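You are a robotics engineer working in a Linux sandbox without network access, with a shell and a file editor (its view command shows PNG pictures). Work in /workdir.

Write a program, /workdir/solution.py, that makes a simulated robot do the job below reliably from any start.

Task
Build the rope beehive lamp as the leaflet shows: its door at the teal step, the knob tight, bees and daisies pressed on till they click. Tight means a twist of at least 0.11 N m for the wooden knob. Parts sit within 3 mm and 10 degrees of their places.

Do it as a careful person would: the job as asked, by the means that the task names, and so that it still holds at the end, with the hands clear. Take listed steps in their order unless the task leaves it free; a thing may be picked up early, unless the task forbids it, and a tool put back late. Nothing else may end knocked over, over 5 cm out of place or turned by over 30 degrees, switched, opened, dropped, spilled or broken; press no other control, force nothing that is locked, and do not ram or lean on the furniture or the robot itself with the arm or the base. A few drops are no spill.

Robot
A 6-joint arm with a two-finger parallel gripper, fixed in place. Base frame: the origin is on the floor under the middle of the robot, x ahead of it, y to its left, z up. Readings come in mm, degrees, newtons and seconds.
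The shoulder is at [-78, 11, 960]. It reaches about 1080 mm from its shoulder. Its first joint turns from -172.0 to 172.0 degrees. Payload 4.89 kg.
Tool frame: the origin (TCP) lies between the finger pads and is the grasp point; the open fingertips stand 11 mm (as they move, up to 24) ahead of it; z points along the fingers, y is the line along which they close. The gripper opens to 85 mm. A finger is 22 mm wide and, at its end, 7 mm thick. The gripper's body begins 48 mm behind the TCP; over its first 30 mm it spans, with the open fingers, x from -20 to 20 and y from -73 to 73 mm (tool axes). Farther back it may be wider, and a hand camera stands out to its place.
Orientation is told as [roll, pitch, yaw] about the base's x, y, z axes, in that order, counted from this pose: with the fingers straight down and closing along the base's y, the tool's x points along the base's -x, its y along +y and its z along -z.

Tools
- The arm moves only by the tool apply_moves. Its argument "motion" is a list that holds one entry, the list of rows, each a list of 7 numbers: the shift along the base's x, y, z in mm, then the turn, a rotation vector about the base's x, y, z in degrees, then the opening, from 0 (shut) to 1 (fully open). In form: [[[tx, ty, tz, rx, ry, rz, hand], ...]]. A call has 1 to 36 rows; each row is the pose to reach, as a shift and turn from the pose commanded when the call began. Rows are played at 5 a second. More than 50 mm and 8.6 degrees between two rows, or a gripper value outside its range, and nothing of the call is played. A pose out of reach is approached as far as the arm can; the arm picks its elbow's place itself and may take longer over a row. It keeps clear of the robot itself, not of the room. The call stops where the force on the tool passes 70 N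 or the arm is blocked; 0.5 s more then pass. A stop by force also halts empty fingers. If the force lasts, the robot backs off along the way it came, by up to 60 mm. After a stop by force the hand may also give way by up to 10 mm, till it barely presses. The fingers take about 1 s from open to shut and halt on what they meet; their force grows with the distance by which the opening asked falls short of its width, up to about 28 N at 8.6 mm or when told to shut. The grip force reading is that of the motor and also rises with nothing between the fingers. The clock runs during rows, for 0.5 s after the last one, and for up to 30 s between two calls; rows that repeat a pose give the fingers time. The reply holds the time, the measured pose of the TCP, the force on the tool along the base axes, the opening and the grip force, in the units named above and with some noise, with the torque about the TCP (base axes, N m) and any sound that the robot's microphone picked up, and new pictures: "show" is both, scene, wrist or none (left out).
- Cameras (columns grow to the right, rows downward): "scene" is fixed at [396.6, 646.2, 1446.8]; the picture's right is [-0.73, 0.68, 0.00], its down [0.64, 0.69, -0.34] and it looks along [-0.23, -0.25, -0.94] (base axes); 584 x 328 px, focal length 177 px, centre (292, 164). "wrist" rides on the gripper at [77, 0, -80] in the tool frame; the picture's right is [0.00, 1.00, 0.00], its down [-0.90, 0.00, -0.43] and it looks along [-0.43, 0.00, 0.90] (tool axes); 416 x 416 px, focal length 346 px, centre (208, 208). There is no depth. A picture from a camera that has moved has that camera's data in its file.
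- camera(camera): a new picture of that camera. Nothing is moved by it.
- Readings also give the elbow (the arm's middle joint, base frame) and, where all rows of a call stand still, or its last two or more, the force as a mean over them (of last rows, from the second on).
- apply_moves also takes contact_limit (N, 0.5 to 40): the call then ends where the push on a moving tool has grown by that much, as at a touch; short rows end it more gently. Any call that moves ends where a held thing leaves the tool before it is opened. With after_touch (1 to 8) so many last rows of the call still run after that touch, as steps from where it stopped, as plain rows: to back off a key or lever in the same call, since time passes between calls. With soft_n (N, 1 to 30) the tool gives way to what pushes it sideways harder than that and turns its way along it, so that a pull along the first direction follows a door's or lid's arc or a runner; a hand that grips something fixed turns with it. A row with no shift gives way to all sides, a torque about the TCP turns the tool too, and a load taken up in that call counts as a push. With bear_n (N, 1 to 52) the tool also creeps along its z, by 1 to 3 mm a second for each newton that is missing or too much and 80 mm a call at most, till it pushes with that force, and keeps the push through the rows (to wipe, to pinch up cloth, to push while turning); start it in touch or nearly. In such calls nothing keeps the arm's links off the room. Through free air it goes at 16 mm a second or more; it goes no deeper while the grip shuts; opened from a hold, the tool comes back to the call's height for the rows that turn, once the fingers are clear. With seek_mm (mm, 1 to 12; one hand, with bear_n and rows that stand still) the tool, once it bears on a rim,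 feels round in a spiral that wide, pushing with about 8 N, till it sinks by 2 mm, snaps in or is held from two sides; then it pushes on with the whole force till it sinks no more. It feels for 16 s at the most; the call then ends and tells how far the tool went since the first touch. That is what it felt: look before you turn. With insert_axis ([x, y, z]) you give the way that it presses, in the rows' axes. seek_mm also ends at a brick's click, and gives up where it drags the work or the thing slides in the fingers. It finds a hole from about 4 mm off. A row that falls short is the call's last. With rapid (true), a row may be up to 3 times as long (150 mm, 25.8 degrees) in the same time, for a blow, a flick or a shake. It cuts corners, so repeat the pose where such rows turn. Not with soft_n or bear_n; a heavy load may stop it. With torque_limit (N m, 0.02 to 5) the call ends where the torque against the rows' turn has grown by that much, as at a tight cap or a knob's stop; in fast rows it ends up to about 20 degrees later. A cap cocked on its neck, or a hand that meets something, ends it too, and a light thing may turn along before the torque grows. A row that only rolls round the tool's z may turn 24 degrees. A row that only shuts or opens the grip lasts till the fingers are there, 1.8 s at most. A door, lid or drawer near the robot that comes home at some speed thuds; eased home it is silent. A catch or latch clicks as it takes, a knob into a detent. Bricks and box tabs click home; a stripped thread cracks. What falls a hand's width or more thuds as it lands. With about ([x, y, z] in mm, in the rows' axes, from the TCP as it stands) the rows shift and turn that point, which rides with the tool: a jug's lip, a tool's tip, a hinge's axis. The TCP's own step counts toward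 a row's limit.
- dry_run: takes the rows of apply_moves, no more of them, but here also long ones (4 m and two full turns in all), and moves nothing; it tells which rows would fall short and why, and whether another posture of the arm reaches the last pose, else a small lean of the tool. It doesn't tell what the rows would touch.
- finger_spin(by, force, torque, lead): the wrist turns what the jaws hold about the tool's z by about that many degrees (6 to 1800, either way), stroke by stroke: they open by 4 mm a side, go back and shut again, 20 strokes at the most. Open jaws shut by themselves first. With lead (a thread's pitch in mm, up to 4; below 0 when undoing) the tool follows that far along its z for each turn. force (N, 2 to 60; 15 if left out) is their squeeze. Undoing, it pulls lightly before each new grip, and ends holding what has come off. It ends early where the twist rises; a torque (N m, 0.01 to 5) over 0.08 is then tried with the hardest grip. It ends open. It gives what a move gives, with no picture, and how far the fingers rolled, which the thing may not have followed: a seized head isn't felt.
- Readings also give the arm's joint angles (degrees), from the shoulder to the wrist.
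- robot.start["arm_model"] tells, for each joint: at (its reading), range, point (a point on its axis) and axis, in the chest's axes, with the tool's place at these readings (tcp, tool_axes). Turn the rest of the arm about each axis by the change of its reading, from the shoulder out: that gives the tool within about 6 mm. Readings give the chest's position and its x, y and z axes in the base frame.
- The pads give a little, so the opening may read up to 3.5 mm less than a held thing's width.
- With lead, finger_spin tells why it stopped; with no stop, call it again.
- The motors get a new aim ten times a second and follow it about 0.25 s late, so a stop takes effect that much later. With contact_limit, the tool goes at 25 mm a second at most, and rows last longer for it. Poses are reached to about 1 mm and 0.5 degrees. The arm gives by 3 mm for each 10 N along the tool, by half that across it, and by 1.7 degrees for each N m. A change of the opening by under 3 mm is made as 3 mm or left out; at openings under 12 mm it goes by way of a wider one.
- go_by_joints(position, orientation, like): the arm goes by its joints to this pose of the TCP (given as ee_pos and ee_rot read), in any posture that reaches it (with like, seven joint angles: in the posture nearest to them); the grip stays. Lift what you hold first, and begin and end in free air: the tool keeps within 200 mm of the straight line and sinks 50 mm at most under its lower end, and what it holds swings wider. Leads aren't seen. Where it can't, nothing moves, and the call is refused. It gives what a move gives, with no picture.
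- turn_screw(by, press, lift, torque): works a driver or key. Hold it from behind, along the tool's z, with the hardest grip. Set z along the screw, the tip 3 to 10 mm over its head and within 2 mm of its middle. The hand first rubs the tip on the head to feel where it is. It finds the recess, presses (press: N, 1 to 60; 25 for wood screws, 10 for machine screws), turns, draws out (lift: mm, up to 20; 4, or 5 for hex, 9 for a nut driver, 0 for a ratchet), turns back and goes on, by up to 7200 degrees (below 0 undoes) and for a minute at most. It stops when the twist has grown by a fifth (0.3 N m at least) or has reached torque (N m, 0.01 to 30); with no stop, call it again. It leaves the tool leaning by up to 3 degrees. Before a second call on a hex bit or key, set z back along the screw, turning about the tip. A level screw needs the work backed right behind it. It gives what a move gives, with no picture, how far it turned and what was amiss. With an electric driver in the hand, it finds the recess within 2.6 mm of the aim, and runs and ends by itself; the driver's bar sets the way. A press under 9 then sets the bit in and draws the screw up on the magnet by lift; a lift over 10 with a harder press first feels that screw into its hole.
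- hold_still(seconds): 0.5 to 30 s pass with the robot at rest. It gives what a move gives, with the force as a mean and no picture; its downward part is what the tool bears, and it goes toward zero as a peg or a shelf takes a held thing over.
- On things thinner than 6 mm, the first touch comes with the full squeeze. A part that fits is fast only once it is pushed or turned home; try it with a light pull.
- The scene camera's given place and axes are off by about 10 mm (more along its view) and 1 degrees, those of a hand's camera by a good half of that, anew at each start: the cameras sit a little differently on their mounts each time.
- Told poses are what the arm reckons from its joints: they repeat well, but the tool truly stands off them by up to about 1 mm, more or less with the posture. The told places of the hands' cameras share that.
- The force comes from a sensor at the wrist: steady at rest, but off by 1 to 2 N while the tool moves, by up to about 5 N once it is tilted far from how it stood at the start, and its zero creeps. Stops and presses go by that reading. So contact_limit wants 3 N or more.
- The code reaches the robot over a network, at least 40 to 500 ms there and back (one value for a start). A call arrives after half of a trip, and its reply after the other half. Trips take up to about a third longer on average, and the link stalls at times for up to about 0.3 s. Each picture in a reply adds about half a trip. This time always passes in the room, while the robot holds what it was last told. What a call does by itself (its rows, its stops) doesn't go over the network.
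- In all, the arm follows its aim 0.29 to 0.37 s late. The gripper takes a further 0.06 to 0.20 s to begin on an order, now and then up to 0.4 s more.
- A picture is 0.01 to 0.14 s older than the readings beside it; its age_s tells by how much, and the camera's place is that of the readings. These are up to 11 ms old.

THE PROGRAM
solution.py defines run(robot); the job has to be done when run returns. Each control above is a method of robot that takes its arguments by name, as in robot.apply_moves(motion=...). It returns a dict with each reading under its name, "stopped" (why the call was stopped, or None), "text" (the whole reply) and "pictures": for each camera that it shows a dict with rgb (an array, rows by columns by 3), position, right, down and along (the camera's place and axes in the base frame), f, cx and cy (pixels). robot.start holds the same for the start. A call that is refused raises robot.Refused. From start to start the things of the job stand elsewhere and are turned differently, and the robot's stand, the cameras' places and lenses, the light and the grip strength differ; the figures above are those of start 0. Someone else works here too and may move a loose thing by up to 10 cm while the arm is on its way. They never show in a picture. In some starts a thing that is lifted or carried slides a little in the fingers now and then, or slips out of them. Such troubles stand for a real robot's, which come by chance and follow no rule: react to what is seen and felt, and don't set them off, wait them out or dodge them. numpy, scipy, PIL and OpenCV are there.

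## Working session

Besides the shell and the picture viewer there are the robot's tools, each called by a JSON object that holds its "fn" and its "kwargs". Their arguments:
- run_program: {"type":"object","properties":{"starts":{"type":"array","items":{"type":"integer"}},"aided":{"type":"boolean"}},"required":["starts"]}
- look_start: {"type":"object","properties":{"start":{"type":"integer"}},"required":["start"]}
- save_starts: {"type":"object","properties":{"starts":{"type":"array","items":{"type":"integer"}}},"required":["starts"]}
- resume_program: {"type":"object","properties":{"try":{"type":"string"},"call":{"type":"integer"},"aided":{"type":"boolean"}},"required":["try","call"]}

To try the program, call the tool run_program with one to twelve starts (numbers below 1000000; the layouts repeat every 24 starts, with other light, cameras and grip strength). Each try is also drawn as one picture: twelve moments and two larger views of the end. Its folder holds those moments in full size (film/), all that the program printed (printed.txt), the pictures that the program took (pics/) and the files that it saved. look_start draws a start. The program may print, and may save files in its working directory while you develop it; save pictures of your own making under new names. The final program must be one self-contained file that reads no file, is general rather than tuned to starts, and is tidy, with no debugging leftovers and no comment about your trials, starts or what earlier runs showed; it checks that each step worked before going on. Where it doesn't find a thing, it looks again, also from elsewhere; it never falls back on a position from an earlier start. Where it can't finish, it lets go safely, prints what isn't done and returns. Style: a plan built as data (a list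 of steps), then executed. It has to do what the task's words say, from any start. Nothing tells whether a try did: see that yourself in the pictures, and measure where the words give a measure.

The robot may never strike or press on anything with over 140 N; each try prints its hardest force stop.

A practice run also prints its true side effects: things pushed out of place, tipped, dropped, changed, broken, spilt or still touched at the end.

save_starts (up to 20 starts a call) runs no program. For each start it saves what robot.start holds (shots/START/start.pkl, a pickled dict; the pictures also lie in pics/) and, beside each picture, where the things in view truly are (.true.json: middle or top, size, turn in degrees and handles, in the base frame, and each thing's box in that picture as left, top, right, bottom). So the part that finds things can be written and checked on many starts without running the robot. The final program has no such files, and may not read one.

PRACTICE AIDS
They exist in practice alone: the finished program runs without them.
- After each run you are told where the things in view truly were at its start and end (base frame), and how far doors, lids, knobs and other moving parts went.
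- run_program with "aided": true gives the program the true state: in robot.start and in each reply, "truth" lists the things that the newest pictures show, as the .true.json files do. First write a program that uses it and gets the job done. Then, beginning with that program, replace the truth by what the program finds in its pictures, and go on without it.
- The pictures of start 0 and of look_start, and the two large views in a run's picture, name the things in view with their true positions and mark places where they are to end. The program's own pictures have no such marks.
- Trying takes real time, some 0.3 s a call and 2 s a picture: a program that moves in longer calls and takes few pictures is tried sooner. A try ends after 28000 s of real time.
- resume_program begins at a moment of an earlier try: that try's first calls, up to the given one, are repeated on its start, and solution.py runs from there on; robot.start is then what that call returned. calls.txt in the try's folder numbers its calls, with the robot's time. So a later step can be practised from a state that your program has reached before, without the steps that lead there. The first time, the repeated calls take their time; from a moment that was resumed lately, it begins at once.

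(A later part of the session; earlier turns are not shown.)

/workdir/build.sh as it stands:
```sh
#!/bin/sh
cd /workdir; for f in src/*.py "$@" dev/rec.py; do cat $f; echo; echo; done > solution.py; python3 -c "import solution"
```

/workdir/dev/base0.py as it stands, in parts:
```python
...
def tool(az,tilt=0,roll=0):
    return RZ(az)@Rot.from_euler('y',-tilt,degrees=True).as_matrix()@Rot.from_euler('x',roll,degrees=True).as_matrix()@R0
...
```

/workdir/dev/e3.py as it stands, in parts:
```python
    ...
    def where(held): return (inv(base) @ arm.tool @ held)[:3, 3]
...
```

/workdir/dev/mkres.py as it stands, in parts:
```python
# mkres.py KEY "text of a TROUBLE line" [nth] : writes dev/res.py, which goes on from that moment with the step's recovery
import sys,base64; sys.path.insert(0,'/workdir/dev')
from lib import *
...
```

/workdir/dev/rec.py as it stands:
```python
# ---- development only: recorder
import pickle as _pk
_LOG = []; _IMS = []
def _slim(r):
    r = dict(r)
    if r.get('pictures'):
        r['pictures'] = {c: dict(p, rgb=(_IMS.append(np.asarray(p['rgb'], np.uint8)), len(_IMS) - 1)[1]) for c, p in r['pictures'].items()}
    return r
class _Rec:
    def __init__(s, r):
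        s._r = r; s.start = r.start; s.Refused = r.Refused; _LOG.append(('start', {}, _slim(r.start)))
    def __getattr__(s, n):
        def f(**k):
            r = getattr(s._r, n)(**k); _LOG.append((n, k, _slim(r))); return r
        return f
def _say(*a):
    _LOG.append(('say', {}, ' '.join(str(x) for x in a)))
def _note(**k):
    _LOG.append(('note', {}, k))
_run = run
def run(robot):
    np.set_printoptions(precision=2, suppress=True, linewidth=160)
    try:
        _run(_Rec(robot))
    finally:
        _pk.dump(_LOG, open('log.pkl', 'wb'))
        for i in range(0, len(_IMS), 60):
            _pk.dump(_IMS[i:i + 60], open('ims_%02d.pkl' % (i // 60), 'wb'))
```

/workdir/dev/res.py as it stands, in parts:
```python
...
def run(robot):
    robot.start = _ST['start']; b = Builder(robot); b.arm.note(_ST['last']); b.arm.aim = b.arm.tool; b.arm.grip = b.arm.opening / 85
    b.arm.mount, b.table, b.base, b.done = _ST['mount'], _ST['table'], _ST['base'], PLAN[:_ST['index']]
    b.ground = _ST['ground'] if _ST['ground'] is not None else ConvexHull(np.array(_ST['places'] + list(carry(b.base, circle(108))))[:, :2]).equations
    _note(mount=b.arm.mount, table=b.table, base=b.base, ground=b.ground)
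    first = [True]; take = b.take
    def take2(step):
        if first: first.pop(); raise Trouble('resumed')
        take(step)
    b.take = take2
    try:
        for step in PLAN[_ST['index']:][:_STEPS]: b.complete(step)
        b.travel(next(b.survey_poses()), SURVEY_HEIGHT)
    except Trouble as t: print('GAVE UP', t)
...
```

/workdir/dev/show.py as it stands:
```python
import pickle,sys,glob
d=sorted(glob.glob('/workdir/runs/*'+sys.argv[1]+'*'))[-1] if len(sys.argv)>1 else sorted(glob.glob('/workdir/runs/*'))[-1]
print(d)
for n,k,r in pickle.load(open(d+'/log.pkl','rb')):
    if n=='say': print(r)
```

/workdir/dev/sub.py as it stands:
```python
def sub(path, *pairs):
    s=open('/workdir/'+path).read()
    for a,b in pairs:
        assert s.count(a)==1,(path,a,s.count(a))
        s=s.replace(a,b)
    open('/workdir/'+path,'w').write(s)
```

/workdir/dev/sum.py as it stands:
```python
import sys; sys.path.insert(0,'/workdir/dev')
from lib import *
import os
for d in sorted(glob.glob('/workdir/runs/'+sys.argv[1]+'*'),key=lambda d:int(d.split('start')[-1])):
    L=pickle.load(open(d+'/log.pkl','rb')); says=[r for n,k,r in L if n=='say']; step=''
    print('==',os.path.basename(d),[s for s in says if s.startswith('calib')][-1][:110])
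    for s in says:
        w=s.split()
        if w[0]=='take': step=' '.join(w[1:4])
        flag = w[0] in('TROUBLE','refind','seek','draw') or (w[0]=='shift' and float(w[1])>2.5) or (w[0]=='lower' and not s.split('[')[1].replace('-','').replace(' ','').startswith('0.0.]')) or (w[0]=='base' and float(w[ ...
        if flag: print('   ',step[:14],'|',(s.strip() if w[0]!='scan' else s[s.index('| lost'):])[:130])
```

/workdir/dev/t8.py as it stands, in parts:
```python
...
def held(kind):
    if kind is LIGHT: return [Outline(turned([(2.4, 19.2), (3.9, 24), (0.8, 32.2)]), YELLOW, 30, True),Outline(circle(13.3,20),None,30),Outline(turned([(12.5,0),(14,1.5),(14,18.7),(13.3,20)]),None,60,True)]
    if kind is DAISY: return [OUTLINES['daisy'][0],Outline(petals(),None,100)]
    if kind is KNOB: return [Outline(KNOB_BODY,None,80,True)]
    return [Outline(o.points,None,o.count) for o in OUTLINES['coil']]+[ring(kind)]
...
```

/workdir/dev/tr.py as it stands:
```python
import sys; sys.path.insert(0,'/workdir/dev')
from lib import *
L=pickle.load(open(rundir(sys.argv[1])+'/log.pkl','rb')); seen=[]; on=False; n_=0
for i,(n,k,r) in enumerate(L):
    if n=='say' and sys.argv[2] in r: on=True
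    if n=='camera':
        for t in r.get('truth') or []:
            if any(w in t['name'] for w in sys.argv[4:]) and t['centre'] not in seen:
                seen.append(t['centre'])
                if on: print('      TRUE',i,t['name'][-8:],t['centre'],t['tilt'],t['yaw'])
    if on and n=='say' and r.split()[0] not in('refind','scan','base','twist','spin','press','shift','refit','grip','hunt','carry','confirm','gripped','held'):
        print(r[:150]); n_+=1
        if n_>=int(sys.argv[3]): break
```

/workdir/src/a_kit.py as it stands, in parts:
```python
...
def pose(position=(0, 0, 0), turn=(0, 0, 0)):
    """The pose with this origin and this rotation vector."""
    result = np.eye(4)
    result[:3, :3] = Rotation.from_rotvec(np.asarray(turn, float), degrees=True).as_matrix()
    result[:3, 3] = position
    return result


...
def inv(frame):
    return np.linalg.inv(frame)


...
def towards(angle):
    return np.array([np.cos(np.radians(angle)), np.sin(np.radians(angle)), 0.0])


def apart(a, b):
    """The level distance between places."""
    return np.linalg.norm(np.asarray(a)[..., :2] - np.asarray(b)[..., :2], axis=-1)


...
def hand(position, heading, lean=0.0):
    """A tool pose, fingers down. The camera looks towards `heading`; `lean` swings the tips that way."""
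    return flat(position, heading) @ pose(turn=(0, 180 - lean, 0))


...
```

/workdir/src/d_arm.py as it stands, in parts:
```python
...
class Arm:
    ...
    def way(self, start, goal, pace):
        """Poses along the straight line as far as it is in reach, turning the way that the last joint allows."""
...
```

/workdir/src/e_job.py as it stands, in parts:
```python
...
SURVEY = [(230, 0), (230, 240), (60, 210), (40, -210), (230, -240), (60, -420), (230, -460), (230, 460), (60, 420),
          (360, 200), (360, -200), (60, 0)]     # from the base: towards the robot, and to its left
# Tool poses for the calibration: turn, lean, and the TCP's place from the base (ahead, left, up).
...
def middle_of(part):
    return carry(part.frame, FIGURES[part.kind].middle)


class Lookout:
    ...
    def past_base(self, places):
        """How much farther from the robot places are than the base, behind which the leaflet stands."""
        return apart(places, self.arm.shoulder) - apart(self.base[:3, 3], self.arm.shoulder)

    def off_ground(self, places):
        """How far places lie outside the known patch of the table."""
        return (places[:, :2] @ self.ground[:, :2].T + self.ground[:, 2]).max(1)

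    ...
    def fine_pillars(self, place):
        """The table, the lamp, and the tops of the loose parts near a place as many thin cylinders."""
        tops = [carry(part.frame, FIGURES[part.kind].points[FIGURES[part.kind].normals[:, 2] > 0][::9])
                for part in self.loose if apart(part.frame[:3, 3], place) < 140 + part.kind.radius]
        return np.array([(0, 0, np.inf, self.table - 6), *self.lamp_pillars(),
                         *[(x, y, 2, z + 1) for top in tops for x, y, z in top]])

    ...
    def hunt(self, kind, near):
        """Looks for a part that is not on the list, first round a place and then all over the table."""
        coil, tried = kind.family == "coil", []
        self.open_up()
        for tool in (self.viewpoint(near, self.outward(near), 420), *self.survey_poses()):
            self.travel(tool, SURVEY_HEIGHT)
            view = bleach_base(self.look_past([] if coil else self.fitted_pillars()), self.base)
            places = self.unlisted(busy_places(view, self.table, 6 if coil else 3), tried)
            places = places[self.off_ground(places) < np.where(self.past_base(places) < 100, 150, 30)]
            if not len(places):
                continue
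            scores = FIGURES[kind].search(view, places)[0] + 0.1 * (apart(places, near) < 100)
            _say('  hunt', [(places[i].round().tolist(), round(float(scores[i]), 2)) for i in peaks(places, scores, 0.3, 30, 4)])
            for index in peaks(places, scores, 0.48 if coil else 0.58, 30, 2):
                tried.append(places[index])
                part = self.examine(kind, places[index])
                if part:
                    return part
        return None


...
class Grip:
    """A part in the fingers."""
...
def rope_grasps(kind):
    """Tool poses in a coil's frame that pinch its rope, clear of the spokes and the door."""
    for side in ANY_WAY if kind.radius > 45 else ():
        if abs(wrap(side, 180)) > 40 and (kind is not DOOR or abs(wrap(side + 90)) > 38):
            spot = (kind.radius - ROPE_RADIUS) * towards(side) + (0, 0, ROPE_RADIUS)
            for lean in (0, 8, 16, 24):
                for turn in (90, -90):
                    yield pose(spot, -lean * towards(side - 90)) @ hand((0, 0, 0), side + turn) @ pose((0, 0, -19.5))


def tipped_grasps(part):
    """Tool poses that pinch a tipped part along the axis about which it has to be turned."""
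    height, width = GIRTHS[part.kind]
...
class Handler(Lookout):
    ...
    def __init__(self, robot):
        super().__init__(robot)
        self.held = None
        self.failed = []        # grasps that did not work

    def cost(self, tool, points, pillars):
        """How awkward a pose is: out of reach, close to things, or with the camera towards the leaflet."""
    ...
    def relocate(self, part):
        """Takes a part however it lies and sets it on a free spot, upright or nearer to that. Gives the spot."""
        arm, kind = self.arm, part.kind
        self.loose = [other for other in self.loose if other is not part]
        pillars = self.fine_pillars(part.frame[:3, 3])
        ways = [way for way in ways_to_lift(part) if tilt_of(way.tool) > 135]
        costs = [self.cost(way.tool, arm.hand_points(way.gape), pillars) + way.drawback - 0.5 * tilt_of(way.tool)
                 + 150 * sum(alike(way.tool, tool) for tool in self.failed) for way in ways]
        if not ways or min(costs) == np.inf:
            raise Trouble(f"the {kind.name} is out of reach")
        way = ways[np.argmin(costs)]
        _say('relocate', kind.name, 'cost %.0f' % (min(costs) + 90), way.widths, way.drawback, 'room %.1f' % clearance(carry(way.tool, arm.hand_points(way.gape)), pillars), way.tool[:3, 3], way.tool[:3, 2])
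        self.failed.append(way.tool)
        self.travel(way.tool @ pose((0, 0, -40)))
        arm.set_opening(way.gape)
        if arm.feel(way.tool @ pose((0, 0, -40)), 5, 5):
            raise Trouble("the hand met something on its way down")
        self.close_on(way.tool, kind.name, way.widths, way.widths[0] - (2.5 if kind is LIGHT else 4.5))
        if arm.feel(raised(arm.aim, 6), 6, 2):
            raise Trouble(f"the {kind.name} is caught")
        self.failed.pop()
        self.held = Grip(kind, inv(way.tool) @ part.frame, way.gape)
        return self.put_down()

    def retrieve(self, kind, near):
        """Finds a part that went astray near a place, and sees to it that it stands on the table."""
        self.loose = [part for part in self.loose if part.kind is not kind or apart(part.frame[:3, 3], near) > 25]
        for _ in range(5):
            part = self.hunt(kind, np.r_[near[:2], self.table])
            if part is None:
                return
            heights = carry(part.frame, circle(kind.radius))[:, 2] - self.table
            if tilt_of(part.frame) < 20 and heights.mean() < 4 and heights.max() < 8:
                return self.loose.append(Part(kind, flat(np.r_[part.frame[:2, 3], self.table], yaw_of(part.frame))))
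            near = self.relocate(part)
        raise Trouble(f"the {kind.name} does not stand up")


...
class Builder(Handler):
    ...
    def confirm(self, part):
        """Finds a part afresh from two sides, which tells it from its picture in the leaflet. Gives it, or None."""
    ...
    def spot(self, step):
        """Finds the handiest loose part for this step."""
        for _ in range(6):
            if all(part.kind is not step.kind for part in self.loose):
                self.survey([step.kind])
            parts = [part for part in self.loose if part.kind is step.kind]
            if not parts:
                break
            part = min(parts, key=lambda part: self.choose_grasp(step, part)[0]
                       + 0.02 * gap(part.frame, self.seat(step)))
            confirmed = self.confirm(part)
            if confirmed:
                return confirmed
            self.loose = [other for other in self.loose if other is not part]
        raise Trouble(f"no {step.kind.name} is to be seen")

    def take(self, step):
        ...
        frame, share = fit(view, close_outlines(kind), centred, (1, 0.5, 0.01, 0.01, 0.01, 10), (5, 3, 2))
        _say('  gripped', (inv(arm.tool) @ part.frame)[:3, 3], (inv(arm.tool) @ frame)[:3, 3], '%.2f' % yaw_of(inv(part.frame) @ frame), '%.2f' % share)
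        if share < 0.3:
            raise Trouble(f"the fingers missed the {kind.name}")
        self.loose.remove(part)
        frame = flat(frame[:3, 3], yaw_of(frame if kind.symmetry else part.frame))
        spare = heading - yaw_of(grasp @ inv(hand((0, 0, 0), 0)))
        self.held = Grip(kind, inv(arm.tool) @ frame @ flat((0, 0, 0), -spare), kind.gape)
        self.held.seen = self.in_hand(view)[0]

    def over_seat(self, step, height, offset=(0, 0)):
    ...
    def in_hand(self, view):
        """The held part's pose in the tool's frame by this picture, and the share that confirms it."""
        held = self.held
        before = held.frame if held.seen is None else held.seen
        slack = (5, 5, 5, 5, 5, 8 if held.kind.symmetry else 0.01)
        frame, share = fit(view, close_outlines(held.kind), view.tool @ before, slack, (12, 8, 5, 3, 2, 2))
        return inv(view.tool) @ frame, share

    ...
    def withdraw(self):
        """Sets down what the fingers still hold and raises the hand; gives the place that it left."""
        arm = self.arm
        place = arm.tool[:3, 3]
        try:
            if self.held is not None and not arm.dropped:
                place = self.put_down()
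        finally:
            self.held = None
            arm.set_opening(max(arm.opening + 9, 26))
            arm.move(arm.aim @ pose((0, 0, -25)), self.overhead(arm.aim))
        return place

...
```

{"fn": "run_program", "kwargs": {"starts": [13,14,15,16,17,18], "aided": true}}

```text
start 13: the program ran to its end; ended at 891 s after 386 calls; force stops 0; side effects: none; picture: runs/029_start13/film.png
truly, at the start (base frame, mm): wood slice base middle [396.0, 672.0, 815.0], turned -45.0 degrees; battery tea light middle [98.0, 684.0, 756.0], turned 131.0 degrees; battery tea light middle [223.0, 548.0, 756.0], turned -145.0 degrees; door rope coil middle [58.0, 795.0, 748.0], turned -34.0 degrees; door rope coil middle [560.0, 342.0, 748.0], turned 80.0 degrees; wide rope coil middle [183.0, 968.0, 748.0], turned 98.0 degrees; broad rope coil middle [771.0, 564.0, 748.0], turned 89.0 degrees; middle rope coil middle [303.0, 847.0, 748.0], turned -15.0 degrees; narrow rope coil middle [549.0, 581.0, 748.0], turned -57.0 degrees; top rope coil middle [225.0, 760.0, 748.0], turned -57.0 degrees; wooden knob middle [457.0, 527.0, 753.0], turned -118.0 degrees; resin bee middle [276.0, 504.0, 747.0], turned -146.0 degrees; resin bee middle [395.0, 466.0, 747.0], turned 46.0 degrees; resin bee middle [348.0, 480.0, 747.0], turned -132.0 degrees; wooden daisy middle [145.0, 629.0, 747.0], turned -89.0 degrees; wooden daisy middle [454.0, 453.0, 747.0], turned -44.0 degrees
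truly, at the end (base frame, mm): wood slice base middle [397.0, 672.0, 815.0], turned -45.0 degrees; battery tea light middle [375.0, 651.0, 783.0], turned 97.0 degrees; door rope coil middle [398.0, 673.0, 795.0], turned -45.0 degrees; door rope coil middle [398.0, 673.0, 780.0], turned -45.0 degrees; wide rope coil middle [397.0, 672.0, 811.0], turned 135.0 degrees; broad rope coil middle [397.0, 672.0, 826.0], turned 135.0 degrees; middle rope coil middle [397.0, 673.0, 842.0], turned 135.0 degrees; narrow rope coil middle [397.0, 672.0, 857.0], turned -45.0 degrees; top rope coil middle [397.0, 673.0, 873.0], turned -45.0 degrees; wooden knob middle [397.0, 672.0, 895.0], turned -118.0 degrees; wooden daisy middle [386.0, 586.0, 780.0], turned -45.0 degrees
The lamp is built.

start 14: the program ran to its end; ended at 848 s after 396 calls; force stops 0; side effects: none; picture: runs/029_start14/film.png
truly, at the start (base frame, mm): wood slice base middle [363.0, 646.0, 815.0], turned -45.0 degrees; battery tea light middle [72.0, 664.0, 756.0], turned 147.0 degrees; battery tea light middle [260.0, 508.0, 756.0], turned -67.0 degrees; door rope coil middle [27.0, 756.0, 748.0], turned -47.0 degrees; door rope coil middle [487.0, 318.0, 748.0], turned 81.0 degrees; wide rope coil middle [221.0, 974.0, 748.0], turned -26.0 degrees; broad rope coil middle [687.0, 507.0, 748.0], turned 69.0 degrees; middle rope coil middle [267.0, 812.0, 748.0], turned -15.0 degrees; narrow rope coil middle [530.0, 556.0, 748.0], turned -120.0 degrees; top rope coil middle [152.0, 698.0, 748.0], turned 35.0 degrees; wooden knob middle [417.0, 469.0, 753.0], turned -32.0 degrees; resin bee middle [202.0, 590.0, 747.0], turned 79.0 degrees; resin bee middle [193.0, 509.0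, 747.0], turned 53.0 degrees; resin bee middle [344.0, 362.0, 747.0], turned -42.0 degrees; wooden daisy middle [109.0, 618.0, 747.0], turned 94.0 degrees; wooden daisy middle [306.0, 447.0, 747.0], turned -6.0 degrees
truly, at the end (base frame, mm): wood slice base middle [366.0, 646.0, 815.0], turned -45.0 degrees; battery tea light middle [345.0, 624.0, 783.0], turned 131.0 degrees; battery tea light middle [387.0, 667.0, 783.0], turned 78.0 degrees; door rope coil middle [367.0, 647.0, 795.0], turned -45.0 degrees; door rope coil middle [367.0, 647.0, 780.0], turned -44.0 degrees; wide rope coil middle [302.0, 1010.0, 748.0], turned -27.0 degrees; broad rope coil middle [687.0, 507.0, 748.0], turned 69.0 degrees; middle rope coil middle [267.0, 812.0, 748.0], turned -15.0 degrees; narrow rope coil middle [530.0, 556.0, 748.0], turned -120.0 degrees; wooden knob middle [417.0, 469.0, 753.0], turned -32.0 degrees; resin bee middle [202.0, 590.0, 747.0], turned 79.0 degrees; wooden daisy middle [356.0, 559.0, 780.0], turned 98.0 degrees; wooden daisy middle [280.0, 634.0, 780.0], turned -82.0 degrees; leaflet middle [521.0, 804.0, 873.0], turned -45.0 degrees
wide coil (layer 3): the fingers missed the wide coil
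wide coil (layer 3): no wide coil is to be seen
wide coil (layer 3): no wide coil is to be seen
wide coil (layer 3): no wide coil is to be seen
wide coil (layer 3): no wide coil is to be seen
Stopped: the wide coil (layer 3) could not be fitted. Not done: wide coil (layer 3), broad coil (layer 4), middle coil (layer 5), narrow coil (layer 6), top coil (layer 7), knob, bee on the short stem, bee on the middle stem, bee on the tall stem

start 15: the program ran to its end; ended at 1055 s after 466 calls; force stops 0; side effects: none; picture: runs/029_start15/film.png
truly, at the start (base frame, mm): wood slice base middle [713.0, 300.0, 815.0], turned -90.0 degrees; battery tea light middle [571.0, 41.0, 756.0], turned -179.0 degrees; battery tea light middle [500.0, 104.0, 756.0], turned 8.0 degrees; door rope coil middle [563.0, 604.0, 748.0], turned 86.0 degrees; door rope coil middle [633.0, -73.0, 748.0], turned -67.0 degrees; wide rope coil middle [770.0, 635.0, 748.0], turned 85.0 degrees; broad rope coil middle [812.0, -36.0, 748.0], turned -8.0 degrees; middle rope coil middle [755.0, 485.0, 748.0], turned 80.0 degrees; narrow rope coil middle [772.0, 93.0, 748.0], turned -74.0 degrees; top rope coil middle [534.0, 409.0, 748.0], turned 78.0 degrees; wooden knob middle [668.0, 77.0, 753.0], turned 95.0 degrees; resin bee middle [546.0, 260.0, 747.0], turned -114.0 degrees; resin bee middle [545.0, 164.0, 747.0], turned -160.0 degrees; resin bee middle [514.0, 30.0, 747.0], turned -120.0 degrees; wooden daisy middle [480.0, 266.0, 747.0], turned 30.0 degrees; wooden daisy middle [485.0, 173.0, 747.0], turned 115.0 degrees
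truly, at the end (base frame, mm): wood slice base middle [713.0, 303.0, 815.0], turned -91.0 degrees; battery tea light middle [682.0, 304.0, 783.0], turned 10.0 degrees; door rope coil middle [714.0, 303.0, 795.0], turned -91.0 degrees; door rope coil middle [714.0, 303.0, 780.0], turned -91.0 degrees; wide rope coil middle [712.0, 303.0, 811.0], turned 88.0 degrees; broad rope coil middle [713.0, 303.0, 826.0], turned 89.0 degrees; middle rope coil middle [712.0, 302.0, 842.0], turned -91.0 degrees; narrow rope coil middle [713.0, 303.0, 857.0], turned -91.0 degrees; top rope coil middle [713.0, 303.0, 873.0], turned 89.0 degrees; wooden knob middle [713.0, 303.0, 895.0], turned 80.0 degrees; resin bee middle [702.0, 389.0, 809.0], turned -91.0 degrees; resin bee middle [698.0, 217.0, 824.0], turned -90.0 degrees; resin bee middle [767.0, 235.0, 849.0], turned -91.0 degrees; wooden daisy middle [645.0, 358.0, 780.0], turned -21.0 degrees; wooden daisy middle [643.0, 251.0, 780.0], turned 161.0 degrees
door coil (layer 1): the door coil is not where it was
door coil (layer 1): the part slipped out of the fingers
The lamp is built.

start 16: the program ran to its end; ended at 841 s after 357 calls; force stops 0; side effects: none; picture: runs/029_start16/film.png
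truly, at the start (base frame, mm): wood slice base middle [631.0, 231.0, 815.0], turned 86.0 degrees; battery tea light middle [484.0, 451.0, 756.0], turned -162.0 degrees; battery tea light middle [497.0, 45.0, 756.0], turned 84.0 degrees; door rope coil middle [478.0, 585.0, 748.0], turned 71.0 degrees; door rope coil middle [496.0, -85.0, 748.0], turned -7.0 degrees; wide rope coil middle [665.0, 605.0, 748.0], turned -58.0 degrees; broad rope coil middle [759.0, -161.0, 748.0], turned 3.0 degrees; middle rope coil middle [706.0, 426.0, 748.0], turned -71.0 degrees; narrow rope coil middle [737.0, -33.0, 748.0], turned -180.0 degrees; top rope coil middle [588.0, 419.0, 748.0], turned -41.0 degrees; wooden knob middle [550.0, 52.0, 753.0], turned -10.0 degrees; resin bee middle [446.0, 273.0, 747.0], turned -129.0 degrees; resin bee middle [462.0, 208.0, 747.0], turned 124.0 degrees; resin bee middle [450.0, 115.0, 747.0], turned 94.0 degrees; wooden daisy middle [508.0, 394.0, 747.0], turned 85.0 degrees; wooden daisy middle [638.0, -71.0, 747.0], turned 109.0 degrees
truly, at the end (base frame, mm): wood slice base middle [630.0, 231.0, 815.0], turned 85.0 degrees; door rope coil middle [629.0, 231.0, 795.0], turned 85.0 degrees; door rope coil middle [629.0, 231.0, 780.0], turned 87.0 degrees; wide rope coil middle [630.0, 231.0, 811.0], turned 86.0 degrees; broad rope coil middle [631.0, 231.0, 826.0], turned 86.0 degrees; middle rope coil middle [631.0, 231.0, 842.0], turned 86.0 degrees; narrow rope coil middle [630.0, 231.0, 857.0], turned -94.0 degrees; top rope coil middle [630.0, 231.0, 873.0], turned -94.0 degrees; wooden knob middle [630.0, 231.0, 895.0], turned -5.0 degrees; resin bee middle [649.0, 316.0, 824.0], turned 85.0 degrees; resin bee middle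 [580.0, 302.0, 849.0], turned 85.0 degrees; resin bee middle [636.0, 144.0, 809.0], turned 85.0 degrees; wooden daisy middle [703.0, 279.0, 780.0], turned -58.0 degrees
The lamp is built.

start 17: the program ran to its end; ended at 944 s after 382 calls; force stops 0; side effects: none; picture: runs/029_start17/film.png
truly, at the start (base frame, mm): wood slice base middle [327.0, 681.0, 815.0], turned -45.0 degrees; battery tea light middle [148.0, 652.0, 756.0], turned -19.0 degrees; battery tea light middle [175.0, 587.0, 756.0], turned -160.0 degrees; door rope coil middle [-2.0, 825.0, 748.0], turned -38.0 degrees; door rope coil middle [471.0, 344.0, 748.0], turned 24.0 degrees; wide rope coil middle [112.0, 940.0, 748.0], turned 49.0 degrees; broad rope coil middle [624.0, 459.0, 748.0], turned 57.0 degrees; middle rope coil middle [217.0, 837.0, 748.0], turned -14.0 degrees; narrow rope coil middle [467.0, 571.0, 748.0], turned -33.0 degrees; top rope coil middle [104.0, 733.0, 748.0], turned 76.0 degrees; wooden knob middle [370.0, 412.0, 753.0], turned 26.0 degrees; resin bee middle [244.0, 449.0, 747.0], turned 83.0 degrees; resin bee middle [316.0, 437.0, 747.0], turned 107.0 degrees; resin bee middle [285.0, 485.0, 747.0], turned 78.0 degrees; wooden daisy middle [41.0, 678.0, 747.0], turned -129.0 degrees; wooden daisy middle [204.0, 529.0, 747.0], turned 71.0 degrees
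truly, at the end (base frame, mm): wood slice base middle [328.0, 680.0, 815.0], turned -45.0 degrees; battery tea light middle [306.0, 659.0, 783.0], turned -32.0 degrees; door rope coil middle [329.0, 681.0, 795.0], turned -47.0 degrees; door rope coil middle [328.0, 682.0, 780.0], turned -45.0 degrees; wide rope coil middle [328.0, 680.0, 811.0], turned 134.0 degrees; broad rope coil middle [328.0, 680.0, 826.0], turned 134.0 degrees; middle rope coil middle [328.0, 680.0, 842.0], turned 135.0 degrees; narrow rope coil middle [328.0, 680.0, 857.0], turned -45.0 degrees; top rope coil middle [328.0, 680.0, 873.0], turned 135.0 degrees; wooden knob middle [328.0, 680.0, 895.0], turned 43.0 degrees; resin bee middle [414.0, 673.0, 849.0], turned -45.0 degrees; resin bee middle [380.0, 611.0, 824.0], turned -45.0 degrees; resin bee middle [258.0, 733.0, 809.0], turned -46.0 degrees; wooden daisy middle [317.0, 594.0, 780.0], turned -115.0 degrees; wooden daisy middle [241.0, 670.0, 780.0], turned 26.0 degrees
The lamp is built.

start 18: the program ran to its end; ended at 928 s after 352 calls; force stops 0; side effects: none; picture: runs/029_start18/film.png
truly, at the start (base frame, mm): wood slice base middle [715.0, 232.0, 815.0], turned -89.0 degrees; battery tea light middle [579.0, 463.0, 756.0], turned -155.0 degrees; battery tea light middle [553.0, 235.0, 756.0], turned 49.0 degrees; door rope coil middle [523.0, 573.0, 748.0], turned 4.0 degrees; door rope coil middle [528.0, -65.0, 748.0], turned -174.0 degrees; wide rope coil middle [744.0, 605.0, 748.0], turned 8.0 degrees; broad rope coil middle [918.0, -69.0, 748.0], turned 52.0 degrees; middle rope coil middle [761.0, 435.0, 748.0], turned -61.0 degrees; narrow rope coil middle [767.0, 64.0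, 748.0], turned -93.0 degrees; top rope coil middle [543.0, 336.0, 748.0], turned 164.0 degrees; wooden knob middle [569.0, 136.0, 753.0], turned 34.0 degrees; resin bee middle [499.0, 208.0, 747.0], turned 28.0 degrees; resin bee middle [542.0, 53.0, 747.0], turned 35.0 degrees; resin bee middle [600.0, 33.0, 747.0], turned -12.0 degrees; wooden daisy middle [501.0, 425.0, 747.0], turned -141.0 degrees; wooden daisy middle [667.0, -61.0, 747.0], turned -4.0 degrees
truly, at the end (base frame, mm): wood slice base middle [714.0, 233.0, 815.0], turned -89.0 degrees; battery tea light middle [684.0, 232.0, 783.0], turned -154.0 degrees; door rope coil middle [716.0, 233.0, 795.0], turned -93.0 degrees; door rope coil middle [716.0, 233.0, 780.0], turned -89.0 degrees; wide rope coil middle [714.0, 233.0, 811.0], turned 91.0 degrees; broad rope coil middle [714.0, 233.0, 826.0], turned 90.0 degrees; middle rope coil middle [714.0, 233.0, 842.0], turned 91.0 degrees; narrow rope coil middle [714.0, 233.0, 857.0], turned -89.0 degrees; top rope coil middle [714.0, 232.0, 873.0], turned 91.0 degrees; wooden knob middle [714.0, 233.0, 895.0], turned 59.0 degrees; resin bee middle [771.0, 167.0, 849.0], turned -90.0 degrees; wooden daisy middle [645.0, 285.0, 780.0], turned 163.0 degrees; wooden daisy middle [646.0, 178.0, 780.0], turned 22.0 degrees
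The lamp is built.
```

```bash
cd /workdir; python3 dev/show.py 029_start14 | awk '/^take door coil \(layer 2/{p=1} p' | grep -v '^  refind\|hunt \[\]\|^  base' | sed -n '9,40p' | cut -c1-190; python3 dev/tr.py 029_start14 'take door coil (layer 2' 12 wide | grep TRUE
```

```text
  inspect [ 0.13 -0.04 -0.06] [ 0.04  0.16 -0.57] 0.91
  scan middle 1.89 top 1.80 wide 1.78 | lost []
  confirm []
  scan middle 1.81 wide 1.78 | lost []
  confirm ['0.3']
relocate wide coil cost 57 (16.0,) 48.0 room 7.0 [198.16 924.49 767.58] [ 0.06  0.13 -0.99]
  grip 11.0 0.2
TROUBLE wide coil (layer 3) the fingers missed the wide coil
  hunt [([278.0, 961.0, 740.0], 0.34), ([266.0, 793.0, 740.0], 0.31), ([284.0, 883.0, 740.0], 0.3)]
  hunt [([260.0, 723.0, 740.0], 0.33)]
  hunt [([272.0, 925.0, 740.0], 0.42), ([242.0, 937.0, 740.0], 0.35), ([236.0, 859.0, 740.0], 0.33), ([212.0, 985.0, 740.0], 0.32)]
  hunt [([672.0, 501.0, 740.0], 0.42)]
  hunt [([671.0, 493.0, 740.0], 0.35)]
  hunt [([677.0, 495.0, 740.0], 0.44)]
  hunt [([637.0, 446.0, 740.0], 0.37), ([667.0, 488.0, 740.0], 0.31)]
  hunt [([-76.0, 783.0, 740.0], 0.31)]
  hunt [([256.0, 727.0, 740.0], 0.32)]
  hunt [([623.0, 449.0, 740.0], 0.41), ([605.0, 479.0, 740.0], 0.32)]
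  scan knob 1.92 bee 1.83 bee 1.78 bee 1.76 top 1.54 | lost []
  scan bee 1.74 top 1.73 bee 1.73 middle 1.52 | lost []
  scan top 1.83 bee 1.77 middle 1.67 | lost []
  scan knob 1.97 broad 1.77 narrow 1.76 | lost []
  scan knob 1.93 bee 1.73 broad 1.62 narrow 1.62 | lost []
  scan broad 1.78 | lost []
  scan bee 1.76 broad 1.60 | lost []
  scan top 1.61 | lost []
  scan top 1.73 | lost []
  scan bee 1.72 top 1.72 bee 1.66 | lost []
  scan knob 1.92 bee 1.80 broad 1.61 narrow 1.57 | lost []
  scan knob 1.96 knob 1.88 bee 1.83 middle 1.71 narrow 1.63 | lost []
TROUBLE wide coil (layer 3) no wide coil is to be seen
  hunt [([352.0, 638.0, 740.0], 0.36), ([388.0, 680.0, 740.0], 0.34), ([184.0, 692.0, 740.0], 0.31), ([394.0, 650.0, 740.0], 0.31)]
      TRUE 283 ope coil [302.0, 1010.0, 748.0] 0 -27.0
```

View /workdir/runs/029_start14/film.png

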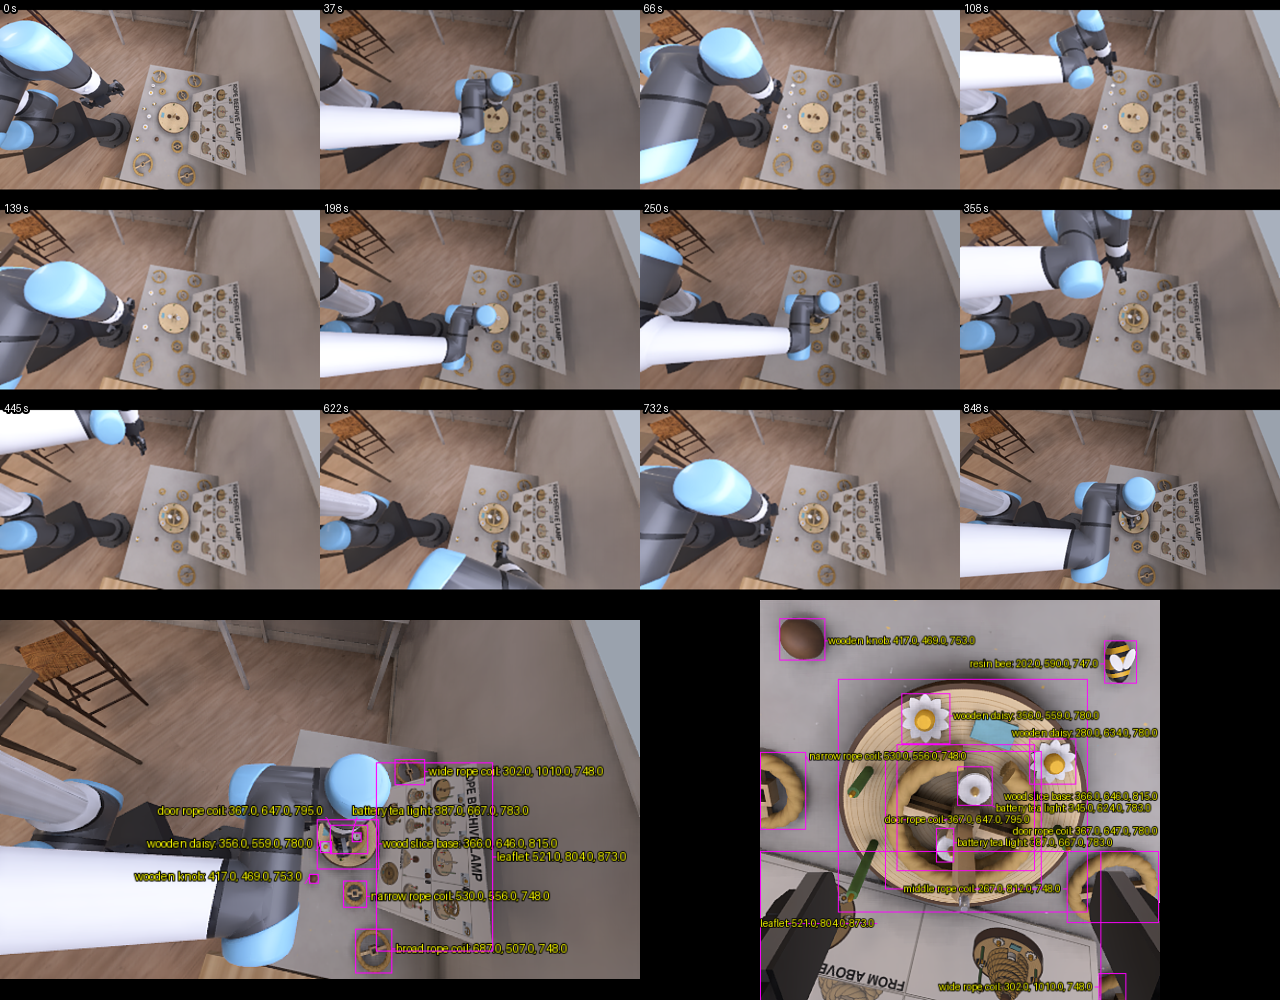

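```bash
cd /workdir; for s in 13 15 16 17 18; do python3 dev/show.py 029_start$s | grep '^relocate\|^put\|  down\|TROUBLE' | cut -c1-120; done; python3 dev/sum.py 029 | cut -c1-150 | grep -v 'refind' | head -40; python3 - <<'E'
import sys,re; sys.path.insert(0,'/workdir/dev')
from sub import sub
sub('src/e_job.py',
('''          (360, 200), (360, -200), (60, 0)]     # from the base: towards the robot, and to its left''',
'''          (360, 200), (360, -200), (60, 0), (-120, 280), (-120, -280)]    # from the base: nearer, and to the left'''),
('''            places = places[self.off_ground(places) < np.where(self.past_base(places) < 100, 150, 30)]
''','''            places = places[(self.off_ground(places) < np.where(self.past_base(places) < 100, 150, 30))
                            | (apart(places, near) < 125)]
'''),
('''            for lean in (0, 8, 16, 24):
                for turn in (90, -90):
                    yield pose(spot, -lean * towards(side - 90)) @ hand((0, 0, 0), side + turn) @ pose((0, 0, -19.5))
''','''            for turn in (90, -90):
                for lean in (0, 8, 16):
                    yield pose(spot, -lean * towards(side - 90)) @ hand((0, 0, 0), side + turn) @ pose((0, 0, -19.5))
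                for lean in (20, 32):
                    yield hand(spot, side + turn, lean) @ pose((0, 0, -22))
'''),
('''        self.failed = []        # grasps that did not work
''','''        self.failed = []        # grasps that did not work
        self.lead = None        # where the part that is wanted was last seen, till the fingers have it
'''),
('''        self.loose = [other for other in self.loose if other is not part]
        pillars = self.fine_pillars(''','''        self.loose, self.lead = [other for other in self.loose if other is not part], middle_of(part)
        pillars = self.fine_pillars('''),
('''        self.held = Grip(kind, inv(way.tool) @ part.frame, way.gape)
''','''        self.held, self.lead = Grip(kind, inv(way.tool) @ part.frame, way.gape), None
'''),
('''        self.loose = [part for part in self.loose if part.kind is not kind or apart(part.frame[:3, 3], near) > 25]
        for _ in range(5):
            part = self.hunt(kind, np.r_[near[:2], self.table])
''','''        self.loose = [part for part in self.loose if part.kind is not kind or apart(part.frame[:3, 3], near) > 25]
        for _ in range(5):
            self.lead = np.r_[near[:2], self.table]
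            part = self.hunt(kind, self.lead)
'''),
('''            confirmed = self.confirm(part)
''','''            self.lead, confirmed = part.frame[:3, 3], self.confirm(part)
'''),
('''        self.held.seen = self.in_hand(view)[0]
''','''        self.held.seen, self.lead = self.in_hand(view)[0], None
'''),
('''        place = arm.tool[:3, 3]
        try:''','''        place = arm.tool[:3, 3] if self.lead is None else self.lead
        try:'''),
('''        """Sets down what the fingers still hold and raises the hand; gives the place that it left."""''',
 '''        """Sets down what the fingers still hold and raises the hand; gives the place where the part should be."""'''),
)
E
python3 dev/mkres.py 029_start14 'TROUBLE wide' 0 1; echo 'S_=1' >/dev/null; sed -i "s/    first = \[True\]/    b.lead = np.array([221, 974, 740.]); first = [True]/" dev/res.py; ./build.sh dev/res.py
```

```text
relocate wide coil cost 28 (22,) 16 room 10.0 [184.33 962.58 769.3 ] [-0.04  0.27 -0.96]
put [ 97.16 747.41 740.17] cost -83 lean 0 room 39
  down [-0.32  0.21  0.4 ] [-0.6  1.3  1. ] [77.0, 45.0, 0.0, 91.9, 152.9, 90.5, 2.2]
TROUBLE door coil (layer 1) the door coil is not where it was
TROUBLE door coil (layer 1) the part slipped out of the fingers
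relocate wide coil cost 30 (22,) 16 room 10.0 [769.21 630.3  769.17] [ 0.03  0.27 -0.96]
put [548.46 528.1  740.05] cost -69 lean 0 room 31
  down [-0.06  0.49  0.13] [-0.1  0.7  1.7] [37.3, 42.6, 0.0, 97.2, 155.8, 92.2, 6.9]
relocate wide coil cost 27 (22,) 16 room 10.0 [108.96 936.26 768.33] [ 0.18  0.21 -0.96]
put [117.52 605.54 739.2 ] cost -75 lean 0 room 39
  down [0.36 0.43 0.37] [ 0.5 -0.7  0.3] [75.2, 34.0, 0.0, 114.7, 162.8, 97.8, 29.2]
== 029_start13 calib [-3.62  0.99 -4.79] [-0.07 -0.05 -0.56] [395.69 672.33 772.17] -45.55915997279315 0.26218138702041743
    rear tea light | base [ 0.01 -0.33 -0.  ] -0.09 0.70
    left daisy [14 | seek [ 0.18 -0.12  0.1 ] [-1.45 -2.55  7.82] heard: snap
    right daisy [4 | seek [-0.5  -0.66  0.2 ] [-1.99 -0.94  7.31] heard: snap
== 029_start14 calib [-0.77 -0.36  3.96] [ 0.05 -0.08  0.23] [363.14 645.52 772.27] -45.05955516887603 0.24217828979177852
    rear tea light | base [ 0.19 -0.26 -0.  ] -0.11 0.74
    left daisy [30 | seek [ 0.55 -0.94  0.49] [-0.97 -1.69  7.13] heard: snap
    door coil (lay | TROUBLE wide coil (layer 3) the fingers missed the wide coil
    door coil (lay | TROUBLE wide coil (layer 3) no wide coil is to be seen
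    door coil (lay | TROUBLE wide coil (layer 3) no wide coil is to be seen
    door coil (lay | TROUBLE wide coil (layer 3) no wide coil is to be seen
    door coil (lay | TROUBLE wide coil (layer 3) no wide coil is to be seen
== 029_start15 calib [-1.56 -0.15 -2.68] [ 0.71 -0.43 -0.35] [713.26 300.65 772.05] -89.97345603430638 0.24908559348462314
    left daisy [48 | seek [-0.04 -0.28  0.3 ] [-2.27 -1.2   7.25] heard: snap
    door coil (lay | TROUBLE door coil (layer 1) the door coil is not where it was
    door coil (lay | TROUBLE door coil (layer 1) the part slipped out of the fingers
    broad coil (la | shift 11.7 px
    top coil (laye | shift 4.0 px
== 029_start16 calib [ 1.78  3.91 -3.58] [-0.16 -0.95 -0.53] [630.77 230.81 771.5 ] 85.78735965159296 0.2607732874983988
    right daisy [5 | seek [-0.67 -0.46  0.2 ] [-1.07 -1.1   7.68] heard: snap
== 029_start17 calib [2.54 0.18 4.11] [-0.39 -0.46 -0.  ] [327.65 680.97 771.2 ] -45.05708154380291 0.21199148768822051
    left daisy [20 | seek [ 0.49 -0.61 -0.8 ] [ 0.96 -2.14  6.78] heard: snap
    right daisy [ | seek [-0.47 -0.55 -0.8 ] [-1.28 -1.77  6.6 ] heard: snap
    knob [369.97 4 | shift 4.7 px
== 029_start18 calib [ 6.76  0.64 -1.09] [0.18 0.12 0.19] [715.14 231.66 772.05] -89.27270476797752 0.35880259666441827
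    right daisy [6 | seek [ 1.51 -1.15  2.41] [-2.   -1.56  7.12] heard: snap
call 162 t 322.3 TROUBLE wide coil (layer 3) the fingers missed the wide coil
```

{"fn": "resume_program", "kwargs": {"try": "029_start14", "call": 162, "aided": true}}

```text
start 14: the program ran to its end; ended at 610 s after 109 calls; force stops 0; side effects: none; picture: runs/030_start14/film.png
truly, at the start (base frame, mm): wood slice base middle [363.0, 646.0, 815.0], turned -45.0 degrees; battery tea light middle [72.0, 664.0, 756.0], turned 147.0 degrees; battery tea light middle [260.0, 508.0, 756.0], turned -67.0 degrees; door rope coil middle [27.0, 756.0, 748.0], turned -47.0 degrees; door rope coil middle [487.0, 318.0, 748.0], turned 81.0 degrees; wide rope coil middle [221.0, 974.0, 748.0], turned -26.0 degrees; broad rope coil middle [687.0, 507.0, 748.0], turned 69.0 degrees; middle rope coil middle [267.0, 812.0, 748.0], turned -15.0 degrees; narrow rope coil middle [530.0, 556.0, 748.0], turned -120.0 degrees; top rope coil middle [152.0, 698.0, 748.0], turned 35.0 degrees; wooden knob middle [417.0, 469.0, 753.0], turned -32.0 degrees; resin bee middle [202.0, 590.0, 747.0], turned 79.0 degrees; resin bee middle [193.0, 509.0, 747.0], turned 53.0 degrees; resin bee middle [344.0, 362.0, 747.0], turned -42.0 degrees; wooden daisy middle [109.0, 618.0, 747.0], turned 94.0 degrees; wooden daisy middle [306.0, 447.0, 747.0], turned -6.0 degrees
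truly, at the end (base frame, mm): wood slice base middle [366.0, 646.0, 815.0], turned -45.0 degrees; battery tea light middle [345.0, 624.0, 783.0], turned 131.0 degrees; battery tea light middle [387.0, 667.0, 783.0], turned 78.0 degrees; door rope coil middle [367.0, 647.0, 795.0], turned -45.0 degrees; door rope coil middle [367.0, 647.0, 780.0], turned -44.0 degrees; wide rope coil middle [366.0, 645.0, 811.0], turned -45.0 degrees; broad rope coil middle [687.0, 507.0, 748.0], turned 69.0 degrees; middle rope coil middle [267.0, 812.0, 748.0], turned -15.0 degrees; narrow rope coil middle [530.0, 556.0, 748.0], turned -120.0 degrees; top rope coil middle [152.0, 698.0, 748.0], turned 35.0 degrees; wooden knob middle [417.0, 469.0, 753.0], turned -32.0 degrees; resin bee middle [196.0, 583.0, 747.0], turned 91.0 degrees; resin bee middle [194.0, 504.0, 747.0], turned 51.0 degrees; resin bee middle [344.0, 362.0, 747.0], turned -42.0 degrees; wooden daisy middle [356.0, 559.0, 780.0], turned 98.0 degrees; wooden daisy middle [280.0, 634.0, 780.0], turned -82.0 degrees
wide coil (layer 3): resumed
wide coil (layer 3): the fingers met something beside the wide coil
```

```bash
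cd /workdir; python3 dev/tr.py 030_start14 'TROUBLE' 30 wide | cut -c1-170
```

```text
TROUBLE wide coil (layer 3) resumed
      TRUE 6 ope coil [302.0, 1010.0, 748.0] 0 -27.0
examine wide coil [ 304.26 1007.59  740.27] -> [ 302.25 1008.52  740.87] tilt 1 yaw 153 sunk 0.1 merit 0.74
relocate wide coil cost 96 (16.0,) 72.0 room 7.0 [257.44 982.15 766.92] [-0.17  0.5  -0.85]
put [171.58 570.63 740.27] cost -67 lean 0 room 40
  down [0.04 0.28 6.88] [ 0.2  0.6 -0.1] [59.0, 32.2, 0.0, 134.0, 189.7, 67.7, -41.6]
      TRUE 51 ope coil [172.0, 572.0, 748.0] 0 -29.0
examine wide coil [170.29 566.36 740.27] -> [171.14 571.33 740.27] tilt 1 yaw 151 sunk 1.9 merit 0.74
take wide coil (layer 3) [171.75 571.45 740.27] -28 cost 221.3 lean 8 180.0
  touch [-1.32  0.61 -6.44] [-0.1  1.   1.6]
TROUBLE wide coil (layer 3) the fingers met something beside the wide coil
      TRUE 81 ope coil [171.0, 572.0, 748.0] 0 -29.0
examine wide coil [170.95 566.93 740.27] -> [170.98 570.74 739.96] tilt 0 yaw -29 sunk 0.7 merit 0.74
relocate wide coil cost 41 (16.0,) 40.0 room 10.2 [121.64 557.18 767.77] [-0.  0. -1.]
put [291.6  450.33 740.27] cost -86 lean 0 room 35
  down [ 0.02  0.33 -0.27] [0.5 0.7 0.4] [51.1, 22.7, 0.0, 128.3, 150.9, 90.1, -53.7]
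      TRUE 126 ope coil [290.0, 451.0, 748.0] 0 -30.0
examine wide coil [289.72 447.58 740.27] -> [289.9  449.26 741.33] tilt 2 yaw 150 sunk 1.6 merit 0.82
take wide coil (layer 3) [290.49 450.33 740.27] -30 cost 2.2 lean 0 180.0
      TRUE 153 ope coil [290.0, 450.0, 748.0] 0 -30.0
      TRUE 157 ope coil [366.0, 645.0, 909.0] 0 -44.0
  lower [0. 0.] [-0.12  0.48 11.4 ] [-0.13  0.33  0.29]
      TRUE 169 ope coil [366.0, 645.0, 811.0] 0 -45.0
  inspect [0.04 0.02 0.11] [-0.03  0.03 -0.24] 0.87
```

```bash
cd /workdir; ./build.sh
```

```text
(no output)
```

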